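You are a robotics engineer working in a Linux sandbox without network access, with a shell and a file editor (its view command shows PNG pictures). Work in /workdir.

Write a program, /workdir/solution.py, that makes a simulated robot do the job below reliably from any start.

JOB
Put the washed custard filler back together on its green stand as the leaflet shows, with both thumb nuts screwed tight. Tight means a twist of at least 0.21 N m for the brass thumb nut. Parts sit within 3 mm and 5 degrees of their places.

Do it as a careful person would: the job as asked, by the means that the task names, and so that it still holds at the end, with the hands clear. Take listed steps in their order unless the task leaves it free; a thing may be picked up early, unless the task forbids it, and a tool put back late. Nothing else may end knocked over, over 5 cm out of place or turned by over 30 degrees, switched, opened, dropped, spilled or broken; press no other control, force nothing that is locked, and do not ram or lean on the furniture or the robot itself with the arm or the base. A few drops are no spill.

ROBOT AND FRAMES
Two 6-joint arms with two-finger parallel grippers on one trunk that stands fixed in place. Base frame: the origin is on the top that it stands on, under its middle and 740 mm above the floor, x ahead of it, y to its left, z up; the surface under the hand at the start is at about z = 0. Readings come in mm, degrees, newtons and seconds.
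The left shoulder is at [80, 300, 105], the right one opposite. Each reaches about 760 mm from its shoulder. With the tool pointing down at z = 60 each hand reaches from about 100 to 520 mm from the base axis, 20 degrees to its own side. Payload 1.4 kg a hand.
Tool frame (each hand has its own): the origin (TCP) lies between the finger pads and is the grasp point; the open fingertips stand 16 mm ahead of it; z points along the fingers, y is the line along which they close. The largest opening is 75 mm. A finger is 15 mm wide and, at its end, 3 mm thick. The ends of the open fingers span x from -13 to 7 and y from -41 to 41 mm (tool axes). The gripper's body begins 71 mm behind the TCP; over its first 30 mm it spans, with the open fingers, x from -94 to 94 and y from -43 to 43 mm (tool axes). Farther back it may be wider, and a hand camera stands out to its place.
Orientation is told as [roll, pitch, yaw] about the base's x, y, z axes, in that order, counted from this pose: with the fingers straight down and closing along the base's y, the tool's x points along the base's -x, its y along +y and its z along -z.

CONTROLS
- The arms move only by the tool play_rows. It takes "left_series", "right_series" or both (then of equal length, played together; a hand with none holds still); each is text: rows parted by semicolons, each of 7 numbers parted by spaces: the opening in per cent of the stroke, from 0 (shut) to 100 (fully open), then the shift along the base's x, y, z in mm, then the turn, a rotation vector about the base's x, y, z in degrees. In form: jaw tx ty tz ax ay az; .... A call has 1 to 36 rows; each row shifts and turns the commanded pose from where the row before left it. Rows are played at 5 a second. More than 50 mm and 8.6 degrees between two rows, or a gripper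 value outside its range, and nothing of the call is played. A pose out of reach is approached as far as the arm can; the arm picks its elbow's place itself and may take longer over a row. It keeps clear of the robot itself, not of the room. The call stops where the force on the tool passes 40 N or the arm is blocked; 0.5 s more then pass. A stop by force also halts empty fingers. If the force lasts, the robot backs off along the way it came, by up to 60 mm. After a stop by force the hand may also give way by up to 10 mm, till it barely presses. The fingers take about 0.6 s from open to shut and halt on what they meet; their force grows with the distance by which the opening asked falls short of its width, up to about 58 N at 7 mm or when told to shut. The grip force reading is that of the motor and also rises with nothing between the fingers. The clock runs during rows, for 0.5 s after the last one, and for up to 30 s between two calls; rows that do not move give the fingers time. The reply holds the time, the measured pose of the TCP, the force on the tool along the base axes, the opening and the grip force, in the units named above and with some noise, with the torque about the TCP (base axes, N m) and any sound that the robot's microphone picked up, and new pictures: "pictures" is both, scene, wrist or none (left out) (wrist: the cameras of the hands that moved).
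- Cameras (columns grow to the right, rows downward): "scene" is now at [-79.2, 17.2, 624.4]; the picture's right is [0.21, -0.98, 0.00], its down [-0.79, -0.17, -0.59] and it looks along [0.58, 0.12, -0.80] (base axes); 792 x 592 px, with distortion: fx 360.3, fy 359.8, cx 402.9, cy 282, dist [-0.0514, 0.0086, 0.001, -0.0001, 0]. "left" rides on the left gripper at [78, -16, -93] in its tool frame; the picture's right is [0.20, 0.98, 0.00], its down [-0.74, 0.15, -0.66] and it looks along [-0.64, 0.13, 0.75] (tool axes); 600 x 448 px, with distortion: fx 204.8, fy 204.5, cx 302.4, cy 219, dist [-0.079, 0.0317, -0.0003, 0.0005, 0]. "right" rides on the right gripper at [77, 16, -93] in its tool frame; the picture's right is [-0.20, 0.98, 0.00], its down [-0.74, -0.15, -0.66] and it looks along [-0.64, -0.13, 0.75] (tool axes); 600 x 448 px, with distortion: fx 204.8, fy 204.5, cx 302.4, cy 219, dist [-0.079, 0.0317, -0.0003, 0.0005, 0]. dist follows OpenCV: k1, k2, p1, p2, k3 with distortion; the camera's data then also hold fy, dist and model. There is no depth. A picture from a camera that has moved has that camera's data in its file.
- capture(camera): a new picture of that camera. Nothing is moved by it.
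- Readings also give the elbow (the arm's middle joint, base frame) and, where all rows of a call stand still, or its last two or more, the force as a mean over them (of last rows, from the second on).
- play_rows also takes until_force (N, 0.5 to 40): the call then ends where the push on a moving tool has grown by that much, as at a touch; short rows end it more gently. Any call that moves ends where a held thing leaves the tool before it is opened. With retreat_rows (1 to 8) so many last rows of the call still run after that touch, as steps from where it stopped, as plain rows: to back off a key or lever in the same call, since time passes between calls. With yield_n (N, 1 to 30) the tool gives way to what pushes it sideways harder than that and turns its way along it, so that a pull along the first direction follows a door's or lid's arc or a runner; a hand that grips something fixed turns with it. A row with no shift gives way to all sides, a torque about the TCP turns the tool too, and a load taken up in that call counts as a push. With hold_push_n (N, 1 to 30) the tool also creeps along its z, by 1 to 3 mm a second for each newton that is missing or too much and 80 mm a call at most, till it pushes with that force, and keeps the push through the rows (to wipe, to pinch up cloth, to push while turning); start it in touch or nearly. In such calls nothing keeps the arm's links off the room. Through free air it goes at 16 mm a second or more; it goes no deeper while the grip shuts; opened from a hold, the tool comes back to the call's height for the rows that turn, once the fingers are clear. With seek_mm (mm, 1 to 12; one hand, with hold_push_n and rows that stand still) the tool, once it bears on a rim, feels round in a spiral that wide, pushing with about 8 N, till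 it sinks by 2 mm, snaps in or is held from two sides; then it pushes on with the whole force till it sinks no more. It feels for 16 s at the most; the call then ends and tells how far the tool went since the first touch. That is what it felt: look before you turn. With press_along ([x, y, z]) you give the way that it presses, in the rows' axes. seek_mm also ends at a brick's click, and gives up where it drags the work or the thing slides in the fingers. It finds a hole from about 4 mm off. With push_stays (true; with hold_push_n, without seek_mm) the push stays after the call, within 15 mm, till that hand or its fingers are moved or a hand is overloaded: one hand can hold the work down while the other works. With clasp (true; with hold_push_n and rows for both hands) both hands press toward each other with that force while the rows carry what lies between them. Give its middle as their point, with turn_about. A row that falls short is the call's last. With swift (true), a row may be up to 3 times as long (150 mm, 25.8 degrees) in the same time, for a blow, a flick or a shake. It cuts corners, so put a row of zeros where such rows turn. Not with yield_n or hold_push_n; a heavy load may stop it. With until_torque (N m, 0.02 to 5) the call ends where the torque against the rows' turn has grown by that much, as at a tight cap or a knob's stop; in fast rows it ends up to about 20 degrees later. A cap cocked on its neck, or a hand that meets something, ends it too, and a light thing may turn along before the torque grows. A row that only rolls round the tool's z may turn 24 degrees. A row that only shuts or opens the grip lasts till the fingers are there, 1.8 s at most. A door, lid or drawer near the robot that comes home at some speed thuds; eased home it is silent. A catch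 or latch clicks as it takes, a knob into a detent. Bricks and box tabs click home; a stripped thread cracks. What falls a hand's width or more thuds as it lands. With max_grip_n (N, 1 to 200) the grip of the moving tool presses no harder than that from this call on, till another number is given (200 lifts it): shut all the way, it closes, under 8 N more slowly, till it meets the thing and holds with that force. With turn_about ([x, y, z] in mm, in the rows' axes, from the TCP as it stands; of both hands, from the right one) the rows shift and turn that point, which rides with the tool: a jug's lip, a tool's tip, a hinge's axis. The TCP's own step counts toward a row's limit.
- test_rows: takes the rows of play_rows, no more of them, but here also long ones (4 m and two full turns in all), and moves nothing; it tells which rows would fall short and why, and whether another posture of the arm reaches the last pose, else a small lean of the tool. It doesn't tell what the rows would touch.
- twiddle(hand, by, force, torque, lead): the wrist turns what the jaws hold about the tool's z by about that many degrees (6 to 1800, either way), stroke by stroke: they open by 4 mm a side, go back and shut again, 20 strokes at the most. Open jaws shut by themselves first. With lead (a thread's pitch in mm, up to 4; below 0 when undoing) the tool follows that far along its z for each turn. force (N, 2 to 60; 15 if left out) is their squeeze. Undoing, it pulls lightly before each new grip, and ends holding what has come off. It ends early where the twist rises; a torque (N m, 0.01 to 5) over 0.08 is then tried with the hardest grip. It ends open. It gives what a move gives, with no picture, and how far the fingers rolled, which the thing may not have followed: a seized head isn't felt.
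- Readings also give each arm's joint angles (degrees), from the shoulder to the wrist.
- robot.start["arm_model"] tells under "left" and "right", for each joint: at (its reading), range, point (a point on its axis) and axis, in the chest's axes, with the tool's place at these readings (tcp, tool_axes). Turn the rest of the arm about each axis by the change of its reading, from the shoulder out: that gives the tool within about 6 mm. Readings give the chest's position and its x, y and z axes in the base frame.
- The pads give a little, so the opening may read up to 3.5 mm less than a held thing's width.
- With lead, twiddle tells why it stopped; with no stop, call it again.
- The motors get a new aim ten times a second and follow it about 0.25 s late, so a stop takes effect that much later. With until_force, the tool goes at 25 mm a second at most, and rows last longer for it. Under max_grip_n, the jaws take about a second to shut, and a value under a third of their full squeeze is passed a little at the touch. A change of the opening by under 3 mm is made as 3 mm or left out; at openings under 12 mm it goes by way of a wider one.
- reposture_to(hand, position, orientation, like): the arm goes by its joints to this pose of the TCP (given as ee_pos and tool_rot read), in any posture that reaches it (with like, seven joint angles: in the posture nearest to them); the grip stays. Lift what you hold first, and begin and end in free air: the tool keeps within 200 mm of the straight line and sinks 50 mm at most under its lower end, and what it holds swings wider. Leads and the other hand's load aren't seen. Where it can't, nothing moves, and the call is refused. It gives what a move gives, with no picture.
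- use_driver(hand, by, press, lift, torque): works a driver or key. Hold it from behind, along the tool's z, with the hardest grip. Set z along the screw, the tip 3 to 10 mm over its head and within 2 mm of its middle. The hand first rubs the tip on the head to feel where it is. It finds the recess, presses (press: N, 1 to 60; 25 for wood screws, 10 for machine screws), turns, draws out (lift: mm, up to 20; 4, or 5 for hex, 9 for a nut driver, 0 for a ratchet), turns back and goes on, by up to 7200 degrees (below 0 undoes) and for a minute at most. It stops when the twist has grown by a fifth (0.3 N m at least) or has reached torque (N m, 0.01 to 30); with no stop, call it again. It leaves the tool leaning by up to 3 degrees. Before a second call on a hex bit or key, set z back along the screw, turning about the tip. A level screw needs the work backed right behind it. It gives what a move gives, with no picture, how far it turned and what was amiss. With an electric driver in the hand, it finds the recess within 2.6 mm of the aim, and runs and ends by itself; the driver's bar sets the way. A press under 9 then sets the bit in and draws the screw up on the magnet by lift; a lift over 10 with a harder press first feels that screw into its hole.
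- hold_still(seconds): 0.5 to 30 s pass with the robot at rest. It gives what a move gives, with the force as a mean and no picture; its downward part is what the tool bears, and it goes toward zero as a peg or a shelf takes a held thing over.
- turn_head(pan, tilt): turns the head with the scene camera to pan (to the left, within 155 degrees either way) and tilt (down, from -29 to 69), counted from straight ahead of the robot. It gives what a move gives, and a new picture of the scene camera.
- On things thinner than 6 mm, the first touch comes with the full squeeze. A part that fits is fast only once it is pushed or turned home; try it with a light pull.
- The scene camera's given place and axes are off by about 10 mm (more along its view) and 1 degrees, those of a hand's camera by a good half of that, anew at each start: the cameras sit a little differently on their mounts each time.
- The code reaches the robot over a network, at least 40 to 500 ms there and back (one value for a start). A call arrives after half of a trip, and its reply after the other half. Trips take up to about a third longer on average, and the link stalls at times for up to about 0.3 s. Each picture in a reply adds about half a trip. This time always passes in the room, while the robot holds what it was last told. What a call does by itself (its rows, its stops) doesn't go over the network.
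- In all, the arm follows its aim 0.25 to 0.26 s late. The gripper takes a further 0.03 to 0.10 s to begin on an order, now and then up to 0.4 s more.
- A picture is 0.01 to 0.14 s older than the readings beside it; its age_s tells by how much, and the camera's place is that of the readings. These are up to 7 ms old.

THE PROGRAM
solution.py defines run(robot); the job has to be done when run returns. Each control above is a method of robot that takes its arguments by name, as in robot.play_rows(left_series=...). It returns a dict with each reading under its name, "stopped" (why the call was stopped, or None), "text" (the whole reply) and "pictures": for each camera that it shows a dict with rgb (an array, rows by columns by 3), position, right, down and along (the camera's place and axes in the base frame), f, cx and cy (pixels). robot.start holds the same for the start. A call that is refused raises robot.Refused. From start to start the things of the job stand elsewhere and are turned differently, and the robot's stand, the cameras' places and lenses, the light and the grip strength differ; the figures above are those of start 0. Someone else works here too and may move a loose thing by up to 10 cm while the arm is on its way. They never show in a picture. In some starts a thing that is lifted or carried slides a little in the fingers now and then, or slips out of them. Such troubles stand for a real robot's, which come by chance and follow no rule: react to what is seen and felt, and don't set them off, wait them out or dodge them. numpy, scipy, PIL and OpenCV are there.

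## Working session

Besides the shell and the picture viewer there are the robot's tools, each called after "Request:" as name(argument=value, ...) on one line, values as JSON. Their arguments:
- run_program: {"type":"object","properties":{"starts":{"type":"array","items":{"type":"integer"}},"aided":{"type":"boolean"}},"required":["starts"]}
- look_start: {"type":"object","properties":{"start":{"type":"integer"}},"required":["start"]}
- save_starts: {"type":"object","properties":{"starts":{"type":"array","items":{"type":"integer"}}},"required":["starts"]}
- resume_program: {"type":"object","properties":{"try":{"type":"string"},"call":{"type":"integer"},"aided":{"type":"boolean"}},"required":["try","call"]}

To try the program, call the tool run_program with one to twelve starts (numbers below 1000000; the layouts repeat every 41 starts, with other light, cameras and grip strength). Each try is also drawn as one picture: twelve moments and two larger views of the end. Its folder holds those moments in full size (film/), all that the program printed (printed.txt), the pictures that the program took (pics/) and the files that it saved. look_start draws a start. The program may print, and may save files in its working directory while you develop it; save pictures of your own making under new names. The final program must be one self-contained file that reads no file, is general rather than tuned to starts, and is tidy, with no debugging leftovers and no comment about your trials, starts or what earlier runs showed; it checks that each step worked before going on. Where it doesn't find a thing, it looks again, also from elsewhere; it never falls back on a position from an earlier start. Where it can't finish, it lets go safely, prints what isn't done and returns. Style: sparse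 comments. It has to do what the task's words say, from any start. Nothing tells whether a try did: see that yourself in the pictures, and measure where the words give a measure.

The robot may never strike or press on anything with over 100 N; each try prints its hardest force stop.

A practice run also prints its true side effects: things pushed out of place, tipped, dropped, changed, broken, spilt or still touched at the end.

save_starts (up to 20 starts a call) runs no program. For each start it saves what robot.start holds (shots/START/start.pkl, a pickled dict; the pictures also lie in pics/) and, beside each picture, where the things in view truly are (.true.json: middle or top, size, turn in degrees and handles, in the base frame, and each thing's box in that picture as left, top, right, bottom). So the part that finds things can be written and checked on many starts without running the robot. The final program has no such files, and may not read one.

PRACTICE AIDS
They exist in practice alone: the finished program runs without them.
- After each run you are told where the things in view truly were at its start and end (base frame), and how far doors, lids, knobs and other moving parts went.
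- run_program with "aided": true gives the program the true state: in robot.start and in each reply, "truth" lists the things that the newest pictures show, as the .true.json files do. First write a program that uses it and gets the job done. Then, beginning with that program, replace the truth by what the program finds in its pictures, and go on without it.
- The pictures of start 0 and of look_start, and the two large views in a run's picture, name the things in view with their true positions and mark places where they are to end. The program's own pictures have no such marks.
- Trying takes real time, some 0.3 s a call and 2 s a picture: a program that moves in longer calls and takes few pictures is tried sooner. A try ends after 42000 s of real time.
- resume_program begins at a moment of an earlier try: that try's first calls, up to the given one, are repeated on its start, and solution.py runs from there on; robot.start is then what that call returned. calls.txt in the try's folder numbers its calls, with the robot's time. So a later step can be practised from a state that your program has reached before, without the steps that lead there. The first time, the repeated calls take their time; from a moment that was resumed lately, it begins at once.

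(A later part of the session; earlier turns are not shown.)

```bash
cd /workdir; cat src/p1*.py src/p4*.py
```

```text
"""Puts the custard filler together on its stand.

Parts are found by fitting their outlines to the pictures. The stand doubles as the gauge by
which the errors of arms and cameras are learned. Units are mm and degrees throughout.
"""
import re
from collections import namedtuple
from functools import lru_cache
from itertools import chain, islice, permutations, product

import cv2
import numpy as np
from scipy.spatial import ConvexHull
from scipy.spatial.transform import Rotation

RNG = np.random.default_rng(0)
UP = np.array([0., 0., 1.])


# ---------------------------------------------------------------- poses

def pose(p=(0, 0, 0), R=np.eye(3)):
    M = np.eye(4)
    M[:3, :3], M[:3, 3] = R, p
    return M


def inverse(M):
    return pose(-M[:3, :3].T @ M[:3, 3], M[:3, :3].T)


def apply(M, X):
    return np.asarray(X, float) @ M[:3, :3].T + M[:3, 3]


def about(axis, angle):
    c, s = np.cos(np.radians(angle)), np.sin(np.radians(angle))
    i, j = (axis + 1) % 3, (axis + 2) % 3
    R = np.eye(3)
    R[i, i], R[i, j], R[j, i], R[j, j] = c, -s, s, c
    return R


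def turn(vector):
    return Rotation.from_rotvec(vector, degrees=True).as_matrix()


def nudge(M, d):
    """M shifted by d[:3] and turned by d[3:] about its own origin, in the outer axes."""
    return pose(M[:3, 3] + d[:3], turn(d[3:]) @ M[:3, :3])


def offset(A, B):
    """The d for which nudge(B, d) is A."""
    spin = Rotation.from_matrix(A[:3, :3] @ B[:3, :3].T).as_rotvec(degrees=True)
    return np.r_[A[:3, 3] - B[:3, 3], spin]


def shifted(M, d):
    return pose(M[:3, 3] + d, M[:3, :3])


def heading(v):
    return np.degrees(np.arctan2(v[1], v[0]))


def lean(M):
    return np.degrees(np.arccos(np.clip(M[2, 2], -1, 1)))


def length(v):
    return np.linalg.norm(v, axis=-1)


def spread(*sigmas):
    return np.diag(np.square(np.array(sigmas, float)))


# ---------------------------------------------------------------- kinematics

SIDES = {'left': 1, 'right': -1}
FLIP = np.diag([-1., 1., -1.])
TCP = np.array([-44, 0, -166.3])
FOREARM = np.array([245., 0., 60.])
Q_MIN = np.array([-144., -84., 22., -84., 6., -114.7])
Q_MAX = np.array([169., 114., 171., 84.8, 174., 114.7])


def links(side, q):
    """Poses of upper arm, forearm, wrist and tool."""
    R = about(2, -side * q[0])
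    upper = pose([60, 300 * side, 105] + 20 * R[:, 0], R @ about(1, q[1]))
    fore = pose(apply(upper, 264 * UP), R @ about(1, q[1] + q[2] - 90))
    wrist = pose(apply(fore, FOREARM), R @ about(1, q[1] + q[2] + q[3] - 180))
    R = wrist[:3, :3] @ about(0, side * (q[4] - 90)) @ about(2, side * q[5])
    return upper, fore, wrist, pose(apply(wrist, -74 * UP) + R @ TCP, R @ FLIP)


def forward(side, q):
    return links(side, q)[3]


def wrist_point(side, M):
    """Where the last two joint axes meet, from the top of the arm's base."""
    return M[..., :3, 3] - M[..., :3, :3] @ FLIP @ TCP - [60, 300 * side, 105]


def joints(side, M, nearest=False):
    """Joint angles for tool poses (..., 4, 4); beyond the arm's length they are NaN, or the nearest."""
    R, w = M[..., :3, :3] @ FLIP, wrist_point(side, M)
    swing = np.arctan2(w[..., 1], w[..., 0])
    c, s = np.cos(swing)[..., None], np.sin(swing)[..., None]
    outward, across = c * R[..., 0, :] + s * R[..., 1, :], c * R[..., 1, :] - s * R[..., 0, :]
    pitch = np.arctan2(outward[..., 2], R[..., 2, 2])
    x = np.hypot(w[..., 0], w[..., 1]) - 20 + 74 * np.sin(pitch)
    z = w[..., 2] + 74 * np.cos(pitch)
    fore = length(FOREARM)
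    k = (x * x + z * z - 264 ** 2 - fore ** 2) / (2 * 264 * fore)
    bend = np.arccos(np.where(abs(k) < 1, k, np.sign(k) if nearest else np.nan))
    shoulder = np.arctan2(x, z) - np.arctan2(fore * np.sin(bend), 264 + fore * np.cos(bend))
    elbow = bend + np.arctan2(FOREARM[2], FOREARM[0])
    return np.degrees(np.stack([
        -side * swing, shoulder, elbow, pitch + np.pi - shoulder - elbow,
        np.pi / 2 - side * np.arcsin(np.clip(across[..., 2], -1, 1)),
        side * np.arctan2(across[..., 0], across[..., 1])], -1))


# ---------------------------------------------------------------- calibration

class Calibration:
    """Kalman filter over each arm's joint offsets, their drift, backlash, camera mount and base, over the
    scene camera's mount, and over the stand's pose."""

    SCENE, STAND = slice(60, 66), slice(66, 72)
    DRIFT = np.array([.04, .12, .12, .12, .06, .06])

    def __init__(self):
        arm = [1.2, 1.2, 1.2, 3, 3, 3, *self.DRIFT, .06, .03, .03, .03, .04, .04,
               5, 3.5, 5.5, .5, .5, .5, 8, 8, 5, .8, .8, .1]
        self.P = spread(*arm, *arm, 10, 10, 15, 1.2, 1.2, 1.2, 40, 40, .1, .03, .03, 8)
        self.x = np.zeros(72)
        for side in SIDES.values():
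            self.x[self.block(side, 2)] = .2, .06, .06, .06, .1, .1
        self.origin = pose()

    @staticmethod
    def block(side, k):
        start = 15 * (1 - side) + 6 * k
        return slice(start, start + 6)

    def error(self, side, pull, x=None):
        fixed, drift, backlash = ((self.x if x is None else x)[self.block(side, k)] for k in range(3))
        return fixed + drift - backlash * pull

    def mount(self, side, x=None):
        return nudge(MOUNTS[side], (self.x if x is None else x)[self.block(side, 3)])

    def base(self, side, x=None):
        foot = pose([60, 300 * side, 0])
        return nudge(foot, (self.x if x is None else x)[self.block(side, 4)]) @ inverse(foot)

    def stand(self, x=None):
        return nudge(self.origin, (self.x if x is None else x)[self.STAND])

    def moved(self, side, degrees):
        keep, block = np.exp(-degrees / 60), self.block(side, 1)
        self.x[block] *= keep
        self.P[block] *= keep
        self.P[:, block] *= keep
        self.P[block, block] += spread(*self.DRIFT) * (1 - keep ** 2)

    def loosen(self, shift, spin):
        self.P[self.STAND, self.STAND] += spread(shift, shift, 0, 0, 0, spin)

    def linearise(self, model, x):
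        M = model(x)
        return M, np.transpose([offset(model(x + .01 * e), M) / .01 for e in np.eye(len(x))])

    def measure(self, view, shape, eye, thing, least=.45):
        """Fits the shape, whose pose is thing(x), in a view from eye(x), and learns from it."""
        view.pose = eye(self.x)

        def model(x):
            return view.pose @ inverse(eye(x)) @ thing(x)

        expected, H = self.linearise(model, self.x)
        floor = spread(.1, .1, .1, .04, .04, .04)
        cov = H @ self.P @ H.T + floor
        wide = np.trace(cov[:3, :3]) > 3 ** 2
        for effort in (1, 3) if wide else (0, 1):
            M = search([view], shape, expected, cov * (1.5 if wide else 9), 900 * effort, 6) if effort else expected
            M, known = fit([view], shape, M, expected, 9 * cov, (4, 3, 2, 2) if effort else (3, 2, 2))
            edge, _, share = quality([view], shape, M)
            miss = offset(M, expected)
            if edge > least and share > .12 and miss @ np.linalg.solve(9 * cov, miss) < 12:
                break
        else:
            return False
        noise = np.linalg.inv(known + np.linalg.inv(9 * cov)) + floor
        x = self.x
        for _ in range(3 if wide else 1):
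            predicted, H = self.linearise(model, x) if x is not self.x else (expected, H)
            gain = self.P @ H.T @ np.linalg.inv(H @ self.P @ H.T + noise)
            x = self.x + gain @ (offset(M, predicted) + H @ (x - self.x))
        self.x, self.P = x, self.P - gain @ H @ self.P
        self.P = (self.P + self.P.T) / 2
        view.pose = eye(self.x)
        return True


# ---------------------------------------------------------------- arms

WEIGHTS = {'plate': 1.5, 'gasket': .5, 'bar': .6}


class Trouble(Exception):
    pass


def row(opening, step):
    return ' '.join(f'{v:.2f}' for v in (opening / .75, *step))


class Arm:
    """Moves in joint space and feeds forward the sag and friction of each joint."""

    SLACK = np.array([.35, 1.05, 1.25, .9, .65, .85])
    STIFFNESS = np.array([1.4, 1.4, 1.4, .17, .17, .087])
    # Degrees without load, and per N m of the arm's own weight.
    SAG = np.array([[0, .06, 0, .13, 0, 0], [0, .04, 0, .59, .38, 0]])
    FRICTION = np.array([[.35, .42, .27, .58, .73, .74], [0, .09, .09, 0, .49, 0]])
    CENTRES = (0, 0, 130), (120, 0, 55), (0, 0, -30), (-44, 0, -110)

    def __init__(self, robot, name, calibration):
        self.robot, self.name, self.side, self.calibration = robot, name, SIDES[name], calibration
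        self.jaw, self.held, self.grip, self.taken = 75., None, None, None
        self.trim, self.ways = np.zeros((3, 6)), np.zeros(6, int)
        self.verdicts, self.snags = {}, 0
        self.read(robot.start)
        self.anchor()

    def anchor(self, asked=None, short=None):
        """After a stop the robot aims at where the tool is; after a row that fell short by so many
        millimetres and degrees, at a pose that much nearer to it than the one asked."""
        self.sent = forward(self.side, self.q)
        if short:
            d = offset(self.sent, asked).reshape(2, 3)
            self.sent = nudge(asked, (d.T * np.minimum(1, np.float64(short) / (length(d) + 1e-6))).T.ravel())
        self.aim, self.unsure = joints(self.side, self.sent, True), 1.5

    def read(self, reply):
        self.reply = reply
        R = Rotation.from_euler('xyz', reply[self.name + '_tool_rot'], degrees=True).as_matrix()
        self.q = joints(self.side, pose(reply[self.name + '_ee_pos'], R @ FLIP), True)
        self.opening = reply[self.name + '_opening']
        self.force = np.array(reply[self.name + '_ft_force'])
        self.moment = np.array(reply[self.name + '_moment'])

    def pull(self):
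        return (self.aim - self.q) / self.SLACK

    def angles(self):
        return self.q + self.calibration.error(self.side, self.pull())

    def tool(self):
        return self.reach(self.angles())

    def reach(self, q):
        return self.calibration.base(self.side) @ forward(self.side, q)

    def solve(self, M):
        return joints(self.side, inverse(self.calibration.base(self.side)) @ M)

    def limits(self):
        shift = self.calibration.error(self.side, 0)
        return Q_MIN + shift, Q_MAX + shift

    def room(self, q):
        low, high = self.limits()
        return np.nan_to_num(np.minimum(q - low, high - q).min(-1), nan=-90)

    def stretched(self, M):
        """Whether the arm is so straight at these tool poses that its errors are not the usual ones."""
        q = self.solve(M)
        return ~(abs(joints(self.side, M) - q).max(-1) < 8) | (q[..., 2] < 30)

    def within(self, q):
        low, high = self.limits()
        return q.clip(low + 2, high - 2)

    def outward(self, X):
        d = (X - [60, 300 * self.side, 0]) * [1, 1, 0]
        return d / length(d)[..., None]

    def leaned(self, tools, angles, pivot, rolled):
        """Tool poses leaned outward about a point of the tool; if rolled, only along the line of the grip."""
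        R = tools[:, :3, :3]
        point = tools[:, :3, 3] + R @ pivot
        way = self.outward(point)
        if rolled:
            way = R[:, :, 1] * np.sign((R[:, :, 1] * way).sum(1))[:, None]
        tools = tools.copy()
        tools[:, :3, :3] = turn(np.cross(way, UP) * np.reshape(angles, (-1, 1))) @ R
        tools[:, :3, 3] = point - tools[:, :3, :3] @ pivot
        return tools

    def eased(self, M, most, pivot=PAD, rolled=False):
        """M, leaned as little as it takes to be in reach."""
        angles = np.arange(0, most + .1, .5)
        tools = self.leaned(np.tile(M, (len(angles), 1, 1)), angles, pivot, rolled)
        return tools[self.room(self.solve(tools)).clip(None, 2).argmax()]

    def span(self):
        return self.opening if self.held else self.jaw

    def hand(self, M, opening):
        return [(fingers(round(opening)), M), (palm(self.side), M), (camera(self.side), M)]

    def bodies(self, q=None, opening=None):
        *frames, M = self.calibration.base(self.side) @ links(self.side, self.angles() if q is None else q)
        return self.hand(M, self.opening if opening is None else opening) + list(zip(LINKS, frames))

    def play(self, aims=(), still=0, jaw=None, picture=False, **options):
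        """Sends joint aims as rows, whose shifts count in tenths of a millimetre; tells whether they all ran.
        A new opening of the jaws is reached first."""
        start, ran, stride = self.q, True, 2 if options.get('swift') else 1
        rows, self.jaw = ([], self.jaw) if jaw is None else ([self.aim] * 2, jaw)
        aims = np.clip([self.aim, *aims], Q_MIN, Q_MAX)
        if not np.isfinite(aims).all():
            raise Trouble('a move is out of reach')
        for before, aim in zip(aims, aims[1:]):
            d = offset(forward(self.side, aim), forward(self.side, before)) / stride
            rows.extend(np.linspace(before, aim, int(max(length(d[:3]) / 44, length(d[3:]) / 7.8)) + 2)[1:])
        rows += [aims[-1]] * still
        while rows and ran:
            series, asked = [], [self.sent]
            for aim in rows[:36]:
                d = offset(forward(self.side, aim), asked[-1])
                d = np.r_[d[:3].round(1), d[3:].round(2)]
                series.append(row(self.jaw, d))
                asked.append(nudge(asked[-1], d))
            rows = rows[36:]
            self.read(self.robot.play_rows(**{self.name + '_series': ';'.join(series)}, **options,
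                                           pictures='wrist' if picture and not rows else 'none'))
            self.aim, self.sent = aim, asked[-1]
            notes = [str(note) for key, note in self.reply.items() if 'out of reach' in key]
            short = re.search(r'row (\d+):.*? by ([\d.]+) mm and ([\d.]+)', ' '.join(notes))
            ran = not self.reply['stopped'] and not notes
            if short and not self.reply['stopped']:
                self.anchor(asked[int(short[1])], short.groups()[1:])
            elif not ran:
                self.anchor()
        self.calibration.moved(self.side, abs(self.q - start).max())
        return ran

    def allowed(self, path, opening, first=0):
        """Whether the robot's guard would let the joints follow a path, from that step of it on."""
        stops = [self.sent, *(forward(self.side, aim) for aim in self.aims(path).clip(Q_MIN, Q_MAX))]
        series = ';'.join(row(opening, offset(b, a)) for a, b in zip(stops, stops[1:]))
        short = re.search(r'fall short: row ([\d, ]+)', self.robot.test_rows(**{self.name + '_series': series})['text'])
        return not short or int(short[1].split(',')[-1]) <= first

    def lag(self, q):
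        """Sag and friction of each joint in a posture."""
        heights = [sum(apply(M, X)[2] for M, X in zip(links(self.side, q + .01 * e), self.CENTRES)) for e in np.eye(7, 6)]
        torque = .981 * np.degrees(np.subtract(heights[:6], heights[6]))
        return self.SAG[0] + self.SAG[1] * torque, self.FRICTION[0] + self.FRICTION[1] * abs(torque)

    def aims(self, path, push=0.):
        """Aims that make the joints follow a path of true angles."""
        path = np.asarray(path)
        steps = np.diff(np.vstack([self.angles(), path]), axis=0)
        ways = np.sign(steps).astype(int) * (abs(steps) > .012)
        for k in range(1, len(ways)):
            ways[k] = np.where(ways[k], ways[k], ways[k - 1])
        sag, friction = np.swapaxes([self.lag(q) for q in path], 0, 1)
        lead = sag + friction * ways + self.trim[ways, range(6)]
        lead += [self.bend(*step) for step in zip(path, np.broadcast_to(push, len(path)))]
        self.ways = ways[-1]
        return path - self.calibration.error(self.side, lead / self.SLACK) + lead

    def bend(self, q, push=0.):
        """How far the aims must lead to carry the load and push down with so many newtons."""
        point, lift = PAD, -push
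        if self.held:
            point, lift = apply(self.grip, self.held.shape.centre), lift + WEIGHTS.get(self.held.kind, 0)
        if not lift:
            return np.zeros(6)
        heights = [apply(forward(self.side, q + .01 * e), point)[2] for e in np.eye(7, 6)]
        return np.degrees(np.subtract(heights[:6], heights[6])) * lift / 10 / self.STIFFNESS

    def follow(self, path, still=1, **options):
        """Follows a path through free air; tells whether the arm got to its end. What it misses by
        corrects the pose that the robot is believed to aim at."""
        if not self.play(self.aims(path), still, **options):
            return False
        miss = offset(forward(self.side, self.angles()), forward(self.side, np.clip(path[-1], *self.limits())))
        if length(miss[:3]) > 16 + 6 * self.unsure:
            self.unsure += 1.5
            return False
        gain = self.unsure / (self.unsure + .8)
        sent = nudge(self.sent, gain * miss)
        if self.room(path[-1]) > 1.5 and np.isfinite(joints(self.side, sent)).all():
            self.sent, self.aim, self.unsure = sent, joints(self.side, sent), (1 - gain) * self.unsure + .003
        return True

    def straight(self, A, B, step):
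        d = offset(B, A)
        n = int(max(length(d[:3]), 3 * length(d[3:])) / step) + 1
        path = self.solve(np.array([nudge(A, d * k) for k in np.linspace(0, 1, n + 1)[1:]]))
        if self.room(path).min() < min(self.room(self.angles()), -3):
            raise Trouble('a straight move is out of reach')
        return path

    def swing(self, stops):
        """A path through joint-space stops that starts and ends gently."""
        stops = np.array(stops)
        cost = [max(*abs(b - a) / 6, length(offset(forward(self.side, b), forward(self.side, a))[:3]) / 32, 1e-3)
                for a, b in zip(stops, stops[1:])]
        along = np.r_[0, np.cumsum(cost)]
        t = np.linspace(0, 1, int(1.3 * along[-1]) + 4)[1:]
        t = (.35 * t + .65 * t * t * (3 - 2 * t)) * along[-1]
        return np.transpose([np.interp(t, along, column) for column in stops.T])

    def run_up(self, M):
        """Joint angles from which every joint comes onto M the way that it goes on downwards."""
        goal = self.solve(M)
        down = self.solve(shifted(M, -5 * UP)) - goal
        down /= max(1, abs(down).max() / 2.5)
        return goal - np.where(abs(down) > .05, np.sign(down), 1) * np.maximum(abs(down), .7), goal

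    def approach(self, M):
        start, goal = self.run_up(M)
        if not self.room(goal) > -3:
            raise Trouble('a place is out of reach')
        back = np.linspace(self.angles(), start, int(abs(start - self.angles()).max() / 1.5) + 3)[1:]
        return [*back, *np.linspace(start, goal, 6)]

    def settle(self, M, tolerance, tries=3, picture=False):
        """Brings the pads to M, coming from above, and trims the aims till they land near enough."""
        for _ in range(tries):
            path = self.approach(M)
            if not self.follow(path, picture=picture):
                raise Trouble(f'the {self.name} hand has met something')
            self.trim[self.ways, range(6)] += .6 * (path[-1] - self.angles()).clip(-1, 1)
            miss = apply(self.tool(), PAD) - apply(M, PAD)
            if length(miss[:2]) < tolerance and abs(miss[2]) < 1 + tolerance:
                break

    def set_jaw(self, opening, force=200):
        for _ in range(2):
            if self.play(still=1 if opening else 3, jaw=opening, max_grip_n=force):
                break

    def picture(self):
        if self.name not in self.reply.get('pictures', {}):
            self.play(still=1, picture=True)
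        return self.reply['pictures'][self.name]

    def eye(self):
        """The camera's present pose as a function of the calibration."""
        q, pull, known = self.q, self.pull(), self.calibration
        side = self.side
        return lambda x: known.base(side, x) @ forward(side, q + known.error(side, pull, x)) @ known.mount(side, x)

    def relax(self):
        """Takes back the part of the aim that presses on something."""
        sag, friction = self.lag(self.q)
        rest = self.q + sag + self.bend(self.q)
        rest += np.clip(self.aim - rest, -friction / 2, friction / 2)
        self.play(np.linspace(self.aim, rest, int(abs(rest - self.aim).max()) + 2)[1:])

    def shift(self, M, step=1.5, still=1, **options):
        """Moves straight to M where something may be touched on the way."""
        return self.play(self.aims(self.straight(self.tool(), M, step)), still, **options)
```

```bash
cd /workdir; cat src/p5*.py
```

```text
# ---------------------------------------------------------------- what is where

# Kind: how many, height of its foot, height and size of its coloured patch, least edge and colour match.
KINDS = {
    'gasket': (1, 16, 20, (52, 272), .6, .5), 'plate': (1, 16, 22, (52, 272), .52, .4),
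    'rack': (1, 0, 40, (111, 200), .5, .5), 'bar': (1, 3, 15, (28, 200), .5, .35),
    'valve': (3, 24, 55, (18, 18), .33, .3), 'piston': (3, 0, 25, (44, 44), .48, .45),
    'barrel': (3, 0, 31, (48, 48), .5, .5), 'nut': (2, 0, 12, (28, 28), .7, .4),
    'nozzle': (3, 0, 51, (32, 32), .52, .35),
}
STRIPS = ('gasket', 'plate', 'bar')
# How far each kind is tipped over in the ways that it can come to rest.
ATTITUDES = {'gasket': (0,), 'plate': (0,), 'rack': (0,), 'bar': (0, 90, 45, -45), 'valve': (84, 180),
             'piston': (0, 80, 112), 'barrel': (0, 90), 'nut': (0, 90, 180), 'nozzle': (0, 78, 180)}
LEVELS = (0, 8, 16, 46, 84, 152)
# What a match counts for when the part is not where and how such parts are put out to dry.
UNUSUAL = {'nozzle': 1, 'valve': .65, 'barrel': .85, 'piston': .9, 'nut': .95, 'bar': .95, 'gasket': .98, 'plate': .93, 'rack': .5}


def lying(kind, tilt, axis=1):
    """The pose of a part that rests on z = 0, tipped so far, with its middle over the origin."""
    shape, R = SHAPES[kind], about(axis, tilt)
    return pose([*-(R @ shape.centre)[:2], -(shape.corners @ R[2]).min()], R)


def leeway(kind, M, sigma, askew=False):
    """The covariance of a resting part's pose, given that of its place."""
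    if kind in STRIPS or kind == 'rack':
        axes = np.kron(np.eye(2), about(2, heading(M[:3, 1]) - 90))
        roll, pitch = (10, 4) if askew else {'bar': (8, 2), 'rack': (.4, .4)}.get(kind, (1.5, 1))
        return axes @ spread(sigma, sigma, 3 + 4 * askew, pitch, roll, max(sigma / 3, 1.5)) @ axes.T
    if askew:
        return spread(sigma, sigma, 4, 10, 10, 10)
    if abs(M[2, 2]) > .9:
        return spread(sigma, sigma, 1, .4, .4, .1)
    return spread(sigma, sigma, 1, 3, 3, 3 + sigma)


def either_end_up(view, kind, M):
    """The better fit of a standing part and of the same on its head. A nut's top always fits more crisply."""
    shape, options = SHAPES[kind], [M]
    for _ in range(2):
        other = options[-1] @ pose(2 * shape.centre, FLIP)
        other[2, 3] += max(-1 - apply(other, shape.corners)[:, 2].min(), 0)
        options.append(locate([view], shape, other, leeway(kind, other, 4), count=200))
    return max(options, key=lambda N: quality([view], shape, N)[0] + (.08 if kind == 'nut' else -.02) * (N[2, 2] < 0))


class Part:
    def __init__(self, kind, M, match=0.):
        self.kind, self.shape, self.pose, self.match = kind, SHAPES[kind], M, match
        self.seat = self.arm = self.origin = None
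        self.home = self.doubted = self.cornered = self.strayed = False
        self.seen_from, self.failed = np.inf, []

    def middle(self):
        return apply(self.pose, self.shape.centre)

    def loose(self):
        return self.seat is None and self.arm is None and not self.doubted

    def on_table(self, view):
        """False if the part is at the table's height but the table is not seen around it."""
        around = ring(self.shape.radius + 12, 0)[:, :3] + self.middle() * [1, 1, 0]
        around = around[view.shows(around)]
        if self.middle()[2] > 50 or len(around) < 6:
            return True
        return sample(view.tint('pale', 1), view.project(around[None])).mean() > .5

    def over(self, tool):
        """How far the part stands above the finger ends."""
        return apply(self.pose, self.shape.corners)[:, 2].max() - apply(tool, [0, 0, 16])[2]


class Obstacles:
    """Bodies (shape, pose) or (shape, pose, extra room to be left)."""

    def __init__(self, bodies):
        self.shapes = [body[0] for body in bodies]
        self.local = np.array([inverse(body[1]) for body in bodies])
        self.pads = np.array([sum(body[2:]) for body in bodies])
        self.low, self.high = (np.array([getattr(s, end) for s in self.shapes]) for end in ('low', 'high'))

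    def gap(self, bodies, enough=30., floor=True):
        """The least distance of the bodies from these obstacles and from the table."""
        least = enough
        for shape, M in bodies:
            if floor:
                least = min(least, apply(M, shape.corners)[:, 2].min())
            c = (self.local @ M @ np.r_[shape.centre, 1])[:, :3]
            for k in np.flatnonzero(length(c - c.clip(self.low, self.high)) - shape.radius < max(least, 0) + self.pads):
                X, reach = apply(self.local[k] @ M, shape.surface()), max(least, 0) + self.pads[k]
                X = X[((X > self.low[k] - reach) & (X < self.high[k] + reach)).all(1)]
                if len(X):
                    least = min(least, self.shapes[k].gap(X).min() - self.pads[k])
        return least

    def room(self, point):
        return self.gap([(DOT, pose(point))], 150, False)


class World:
    def __init__(self, robot):
        self.robot, self.calibration = robot, Calibration()
        self.arms = [Arm(robot, name, self.calibration) for name in SIDES]
        self.parts, self.fixtures, self.ghosts = [], {}, []
        self.has_stand, self.reference, self.bound = False, STAND, 470.
        self.unsettled = False

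    def bodies(self, skip=(), stand=True):
        """Everything known but the arms' moving links."""
        M = self.calibration.stand()
        for part in self.parts:
            if part.arm:
                part.pose = part.arm.tool() @ part.arm.grip
            elif part.seat is not None:
                part.pose = M @ part.seat
        return [*((PEDESTAL, self.calibration.base(side) @ pose([60, 300 * side, 0])) for side in SIDES.values()), *self.fixtures.values(),
                *[(STAND, M)] * (stand and self.has_stand), *((p.shape, p.pose) for p in self.parts if p not in skip)]

    def obstacles(self, arm, skip, other_at, guard):
        """What an arm has to keep off, with room for the guard that keeps the robot clear of itself."""
        other = self.arms[arm is self.arms[0]].bodies(other_at)
        things = [(shape, M, guard * (shape is PEDESTAL)) for shape, M in self.bodies([arm.held, *skip])]
        return [*things, *((*body, guard + 15) for body in other), (MAST, pose(), .7 * guard),
                (WALL, pose([300, self.bound, 0]))]

    def keep_bound(self):
        """The arms stay within a hand's width of where things are known to stand."""
        self.bound = max([self.bound] + [part.middle()[1] + part.shape.radius / 2 + 52 for part in self.parts])

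    def scene_view(self, picture):
        given = pose(picture['position'], Rotation.from_matrix(
            np.transpose([picture[axis] for axis in ('right', 'down', 'along')])).as_matrix())
        view = View(picture, given)
        view.eye = lambda x: given @ nudge(pose(), x[Calibration.SCENE])
        view.own, view.blurred = [body for arm in self.arms for body in arm.bodies()], True
        return view

    def wrist_view(self, arm):
        view = View(arm.picture(), pose())
        view.eye, view.blurred = arm.eye(), False
        view.pose = view.eye(self.calibration.x)
        view.mounted = [shape for shape, _ in arm.hand(pose(), arm.opening)[:2]]
        view.side, view.own = arm.side, self.arms[arm is self.arms[0]].bodies()
        return view

    def prepare(self, view, skip=(), stand=True):
        view.pose = view.eye(self.calibration.x)
        view.bodies = view.own + self.bodies([*skip, *(part for part in self.parts if part.doubted)], stand)
        if not view.blurred:
            tool = view.pose @ inverse(self.calibration.mount(view.side))
            view.bodies += [(shape, tool) for shape in view.mounted]
        return view

    def gauge_gripper(self, arm):
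        known = self.calibration
        return known.measure(View(arm.picture(), pose()), gripper_edges(arm.side, arm.opening),
                             lambda x: known.mount(arm.side, x), lambda x: pose())

    def gauge(self, view):
        """Learns from the stand, if it is in sight; where it is not as expected, it may have been shifted."""
        known, plates = self.calibration, [part for part in self.parts if part.kind == 'plate' and part.home]
        self.reference = PLATED_STAND if plates else STAND
        share = visible_edges(self.prepare(view, plates, stand=False), self.reference, known.stand())[2]
        for shift, needed, least in (0, .18, .4), (5, .35, .6), (35, .45, .65):
            if share > needed:
                before = known.P.copy()
                known.loosen(shift, shift / 3)
                if known.measure(view, self.reference, view.eye, known.stand, least):
                    return True
                known.P = before
        return False

    def find_stand(self, view):
        self.prepare(view, stand=False)
        for x, y, yaw in patches(view, 'green', 8, (70, 280))[:3]:
            M = locate([view], STAND, pose([x, y, 0], about(2, yaw)), spread(15, 20, 6, .5, .5, 4), count=800)
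            if min(quality([view], STAND, M)[:2]) > .45:
                known = self.calibration
                known.origin, known.x[known.STAND] = pose([*M[:2, 3], 0], about(2, heading(M[:3, 0]))), 0
                known.loosen(30, 6)
                self.has_stand = True
                return self.gauge(view)
        return False

    def find_leaflet(self, view):
        shape, found = LEAFLET, []
        self.fixtures.pop('leaflet', None)
        self.prepare(view)
        for x, y in product(range(450, 700, 50), range(-300, 400, 60)):
            M = search([view], shape, pose([x, y, 0]), spread(20, 25, 1, .3, .3, 2), 150, 3)
            edge, _, share = quality([view], shape, M)
            found.append((edge * min(share, .7), len(found), M))
        score, _, M = max(found)
        if score > .25:
            self.fixtures['leaflet'] = shape, locate([view], shape, M, spread(5, 5, 1, .3, .3, 1))
        return score > .25

    def find_rails(self, views):
        """Finds the rails on which the plate lies at first."""
        for plate in self.parts:
            if plate.kind == 'plate' and not plate.strayed:
                views = [self.prepare(view) for view in views]
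                starts = [pose([*plate.pose[:2, 3], 0], about(2, heading(plate.pose[:3, 0]) + yaw)) for yaw in (0, 180)]
                found = [locate(views, RAILS, M, spread(s, s, .5, .2, .2, s / 8)) for M in starts for s in (5, 15)]
                M = max(found, key=lambda option: sum(quality(views, RAILS, option)[:2]))
                if sum(quality(views, RAILS, M)[:2]) > .4:
                    self.fixtures['rails'] = RAILS, M

    def count(self, kind):
        return sum(part.kind == kind and not part.doubted for part in self.parts)

    def missing(self):
        return [kind for kind, (count, *_) in KINDS.items() if self.count(kind) < count]

    def match(self, view, kind, M, expected=False):
        """How well a part of this kind at M fits the picture; below 1 it is not there."""
        edge, colour, share = quality([view], SHAPES[kind], M)
        plain = min(edge / .85, colour / .12)
        edge, colour = edge / (KINDS[kind][4] - .09 * (kind == 'nut' and lean(M) > 30)), colour / KINDS[kind][5]
        if kind == 'nozzle':
            return (edge + .25 * (min(colour, 1.2) - .5)) * min(1, share / .55)
        return max(min(edge, (edge + colour) / 2, 1.3 * colour), .8 * edge * expected, plain) * min(1, share / .45)

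    def guesses(self, view, sought, X, yaw, things):
        """Groups of poses in which a part could rest on the ray through X, each with how odd it is:
        as put out to dry, resting otherwise, or askew against something."""
        kind, shape, eye = sought.kind, sought.shape, view.pose[:3, 3]

        def spot(z):
            return eye + (X - eye) * (z - eye[2]) / (X[2] - eye[2])

        def placed(rest, level):
            x, y, _ = spot(level + apply(rest, shape.painted.centre)[2])
            if level and not things.room([x, y, level - 3]) < 0 < things.room([x, y, level + 6]):
                return []
            yaws = range(0, 360, 30) if abs(rest[2, 2]) < .99 and kind not in STRIPS else [yaw]
            return [pose([x, y, level], about(2, way)) @ rest for way in yaws]

        if kind != 'valve' or things.room([*X[:2], 25]) < 5 or not self.count('rack'):
            yield 0, [pose([*X[:2], KINDS[kind][1]], about(2, yaw))]
        for tilt, level in product(ATTITUDES[kind], LEVELS):
            if tilt or abs(level - KINDS[kind][1]) > 4:
                yield 1, placed(lying(kind, tilt), level)
        for level in LEVELS * sought.strayed:
            if things.room(spot(level + 15)) < shape.radius:
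                tilts = (-20, -12, -5, 5, 12, 20) if kind in STRIPS else range(0, 180, 30)
                yield 2, [M for tilt in tilts for M in placed(lying(kind, tilt, kind not in STRIPS), level)]

    def explain(self, view, sought, X, yaw):
        """The pose of the sought part that best fits a patch of its colour at X, as a new part."""
        kind, shape, size = sought.kind, sought.shape, KINDS[sought.kind][3][1]
        things = Obstacles(self.bodies([sought, *(part for part in self.parts if part.doubted)]))
        best = Part(kind, pose())
        for odd, group in self.guesses(view, sought, X, yaw, things):
            rough = [search([view], shape, M, leeway(kind, M, 8 + size / 30, odd > 1), 60 + size, 2) for M in group]
            for M in sorted(rough, key=lambda M: merit(view, shape, M, 1))[-3:]:
                if kind in STRIPS:
                    M = slid(view, shape, fit([view], shape, M, M, leeway(kind, M, 4, odd > 1))[0])
                part = Part(kind, locate([view], shape, M, leeway(kind, M, 4, odd > 1), count=150, rounds=3))
                part.match = self.match(view, kind, part.pose) * (UNUSUAL[kind] * part.on_table(view) if odd else 1)
                if odd > 1:
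                    part.match *= (.8 if kind == 'nozzle' else .92) * (things.gap([(shape, part.pose)], 6, False) < 5)
                usual = .15 * (not sought.strayed)
                best = max(best, part, key=lambda p: p.match + usual * (p.match > 1 and lean(p.pose) < 20))
            if best.match > 1.25 and kind not in STRIPS and not sought.strayed:
                break
        return best

    def candidates(self, view, kind):
        sought = next((part for part in self.parts if part.kind == kind and part.doubted), Part(kind, pose()))
        height, size = KINDS[kind][2:4]
        found = patches(view, sought.shape.colour, height, size)
        spots = np.c_[found[:, :2], np.full(len(found), height)]
        chosen = np.arange(len(found))[:3] if size[1] > 60 else np.flatnonzero(view.shows(spots))[:8]
        if sought.strayed and size[1] < 60:
            screens = [body for body in view.bodies if body[0].colour in (None, sought.shape.colour)]
            chosen = [*chosen, *np.flatnonzero(view.shows(spots, screens) & ~view.shows(spots))[:3]]
        return [self.explain(view, sought, spots[k], found[k, 2]) for k in chosen]

    def discover(self, view, kind):
        for part in sorted(self.candidates(self.prepare(view), kind), key=lambda part: -part.match):
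            skip = [p for p in self.parts if p.doubted or (p.kind, kind) == ('rack', 'valve')]
            known, middle = Obstacles([(MAST, pose(), 15), *self.bodies(skip)]), part.middle()
            alone = known.gap([(part.shape, part.pose)], 0, False) > -10 and known.room(middle) > 4
            ghosts = sum(k == kind and length(X - middle) < 25 for k, X in self.ghosts)
            if part.match > 1 + .15 * ghosts and self.count(kind) < KINDS[kind][0] and alone:
                self.adopt(part)

    def adopt(self, part):
        doubted = [p for p in self.parts if p.kind == part.kind and p.doubted]
        if doubted:
            old = min(doubted, key=lambda p: length(p.middle() - part.middle()))
            part.failed, part.strayed = old.failed, True
            self.parts.remove(old)
        self.parts.append(part)
        self.keep_bound()

    def doubt(self, part):
        """Marks a part as missing; its last place stays an obstacle till it is found."""
        if part.pose[2, 3] > 40:
            part.pose = pose([*part.pose[:2, 3], 0], part.pose[:3, :3])
        part.doubted = part.strayed = self.unsettled = True
        part.seat, part.home = None, False

    def reject(self, part):
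        """Doubts a part, and asks for a better match before one is believed to be there again."""
        self.ghosts.append((part.kind, part.middle()))
        self.doubt(part)

    def scan(self, view):
        for kind in self.missing():
            self.discover(view, kind)
            if kind == 'plate' and 'rails' not in self.fixtures:
                self.find_rails([view])

    def refine(self, view, part, sigma):
        """Looks for a loose part near where it was seen; tells whether it is there."""
        self.prepare(view, [p for p in self.parts if p is part or (p.kind, part.kind) == ('valve', 'rack')])
        M = locate([view], part.shape, part.pose, leeway(part.kind, part.pose, sigma), count=40 * sigma + 100)
        if sigma > 7 and (part.kind in STRIPS or part.strayed or lean(M) > 30 or sigma > 12):
            other = self.explain(view, part, part.middle(), heading(part.pose[:3, 1]) - 90).pose
            if merit(view, part.shape, other) > merit(view, part.shape, M) + (-.1 if part.strayed else .05):
                M = other
        if part.kind in STRIPS:
            M = aligned(view, part.shape, M)
        if part.kind in ('nut', 'nozzle') and abs(M[2, 2]) > .9 and length(M[:3, 3] - view.pose[:3, 3]) < 260:
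            M = either_end_up(view, part.kind, M)
        match = self.match(view, part.kind, M, True)
        there = match > (.62 if length(M[:3, 3] - part.pose[:3, 3]) < 2.5 else .9)
        if there:
            part.pose, part.match = M, match
        return there

    def in_sight(self, view, part):
        return visible_edges(self.prepare(view, [part]), part.shape, part.pose)[2]

    def review(self, view):
        """Improves the loose parts that a hand's picture shows well, and misses those that are plainly gone."""
        for part in self.parts:
            distance = length(part.middle() - view.pose[:3, 3])
            if part.loose() and distance < min(330, max(part.seen_from + 30, 260)):
                if self.in_sight(view, part) > .6:
                    if self.refine(view, part, 6):
                        part.seen_from = distance
                    elif distance < 260 and part.kind != 'rack' and not self.refine(view, part, 14):
                        self.doubt(part)

    def weigh(self, view, arm):
        """Measures how the held part sits in the fingers; tells whether it was seen there."""
        part, tool = arm.held, view.pose @ inverse(self.calibration.mount(arm.side))
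        self.prepare(view, [part])
        expected = tool @ arm.taken
        lever = np.eye(6)
        lever[:3, 3:] = np.radians(np.cross(np.eye(3), expected[:3, 3] - apply(tool, PAD)).T)
        lever = lever @ np.kron(np.eye(2), tool[:3, :3])
        snug, slack = (lever @ spread(*s) @ lever.T for s in ((1.2, .4, 1, 1, 2.5, 1), (5, .6, 5, 1.5, 10, 1.5)))
        M = fit([view], part.shape, tool @ arm.grip, expected, snug, (3, 2, 2))[0]
        N = locate([view], part.shape, tool @ arm.grip, slack, count=600, rounds=5)
        near, far = (quality([view], part.shape, option)[0] for option in (M, N))
        if far * min(1, extent(view, part.shape, N) / (.95 * extent(view, part.shape, M) + 1e-6)) > near + .06:
            M, near = N, far
            arm.taken = inverse(tool) @ N
        if part.kind in STRIPS and (N := aligned(view, part.shape, M)) is not M:
            M, arm.taken = N, inverse(tool) @ N
        if near > .3:
            arm.grip = inverse(tool) @ M
        return near > .3

    def seated(self, view, part, seat, proud):
        """Where the part is in the stand's frame, if it is seen on its seat or up to so far above it."""
        self.prepare(view, [part])
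        stand, shape, found = self.calibration.stand(), part.shape, [(0, 0, None)]
        cov = spread(.5, .5, 2, .7, .7, .3)
        for height in np.arange(0, proud + 1, 4.):
            start = stand @ shifted(seat, height * UP)
            for M in fit([view], shape, start, start, cov)[0], locate([view], shape, start, 2 * cov, count=150, rounds=3):
                edge, colour, _ = quality([view], shape, M)
                M = inverse(stand) @ M
                like = edge > .55 if shape.colour in ('white', 'steel') else edge > .4 and colour > .2
                if like and M[2, 3] > seat[2, 3] - 3:
                    found.append((edge + .6 * colour - abs(M[2, 3] - seat[2, 3]).clip(0, 3) / 100, len(found), M))
        return max(found)[2]
```

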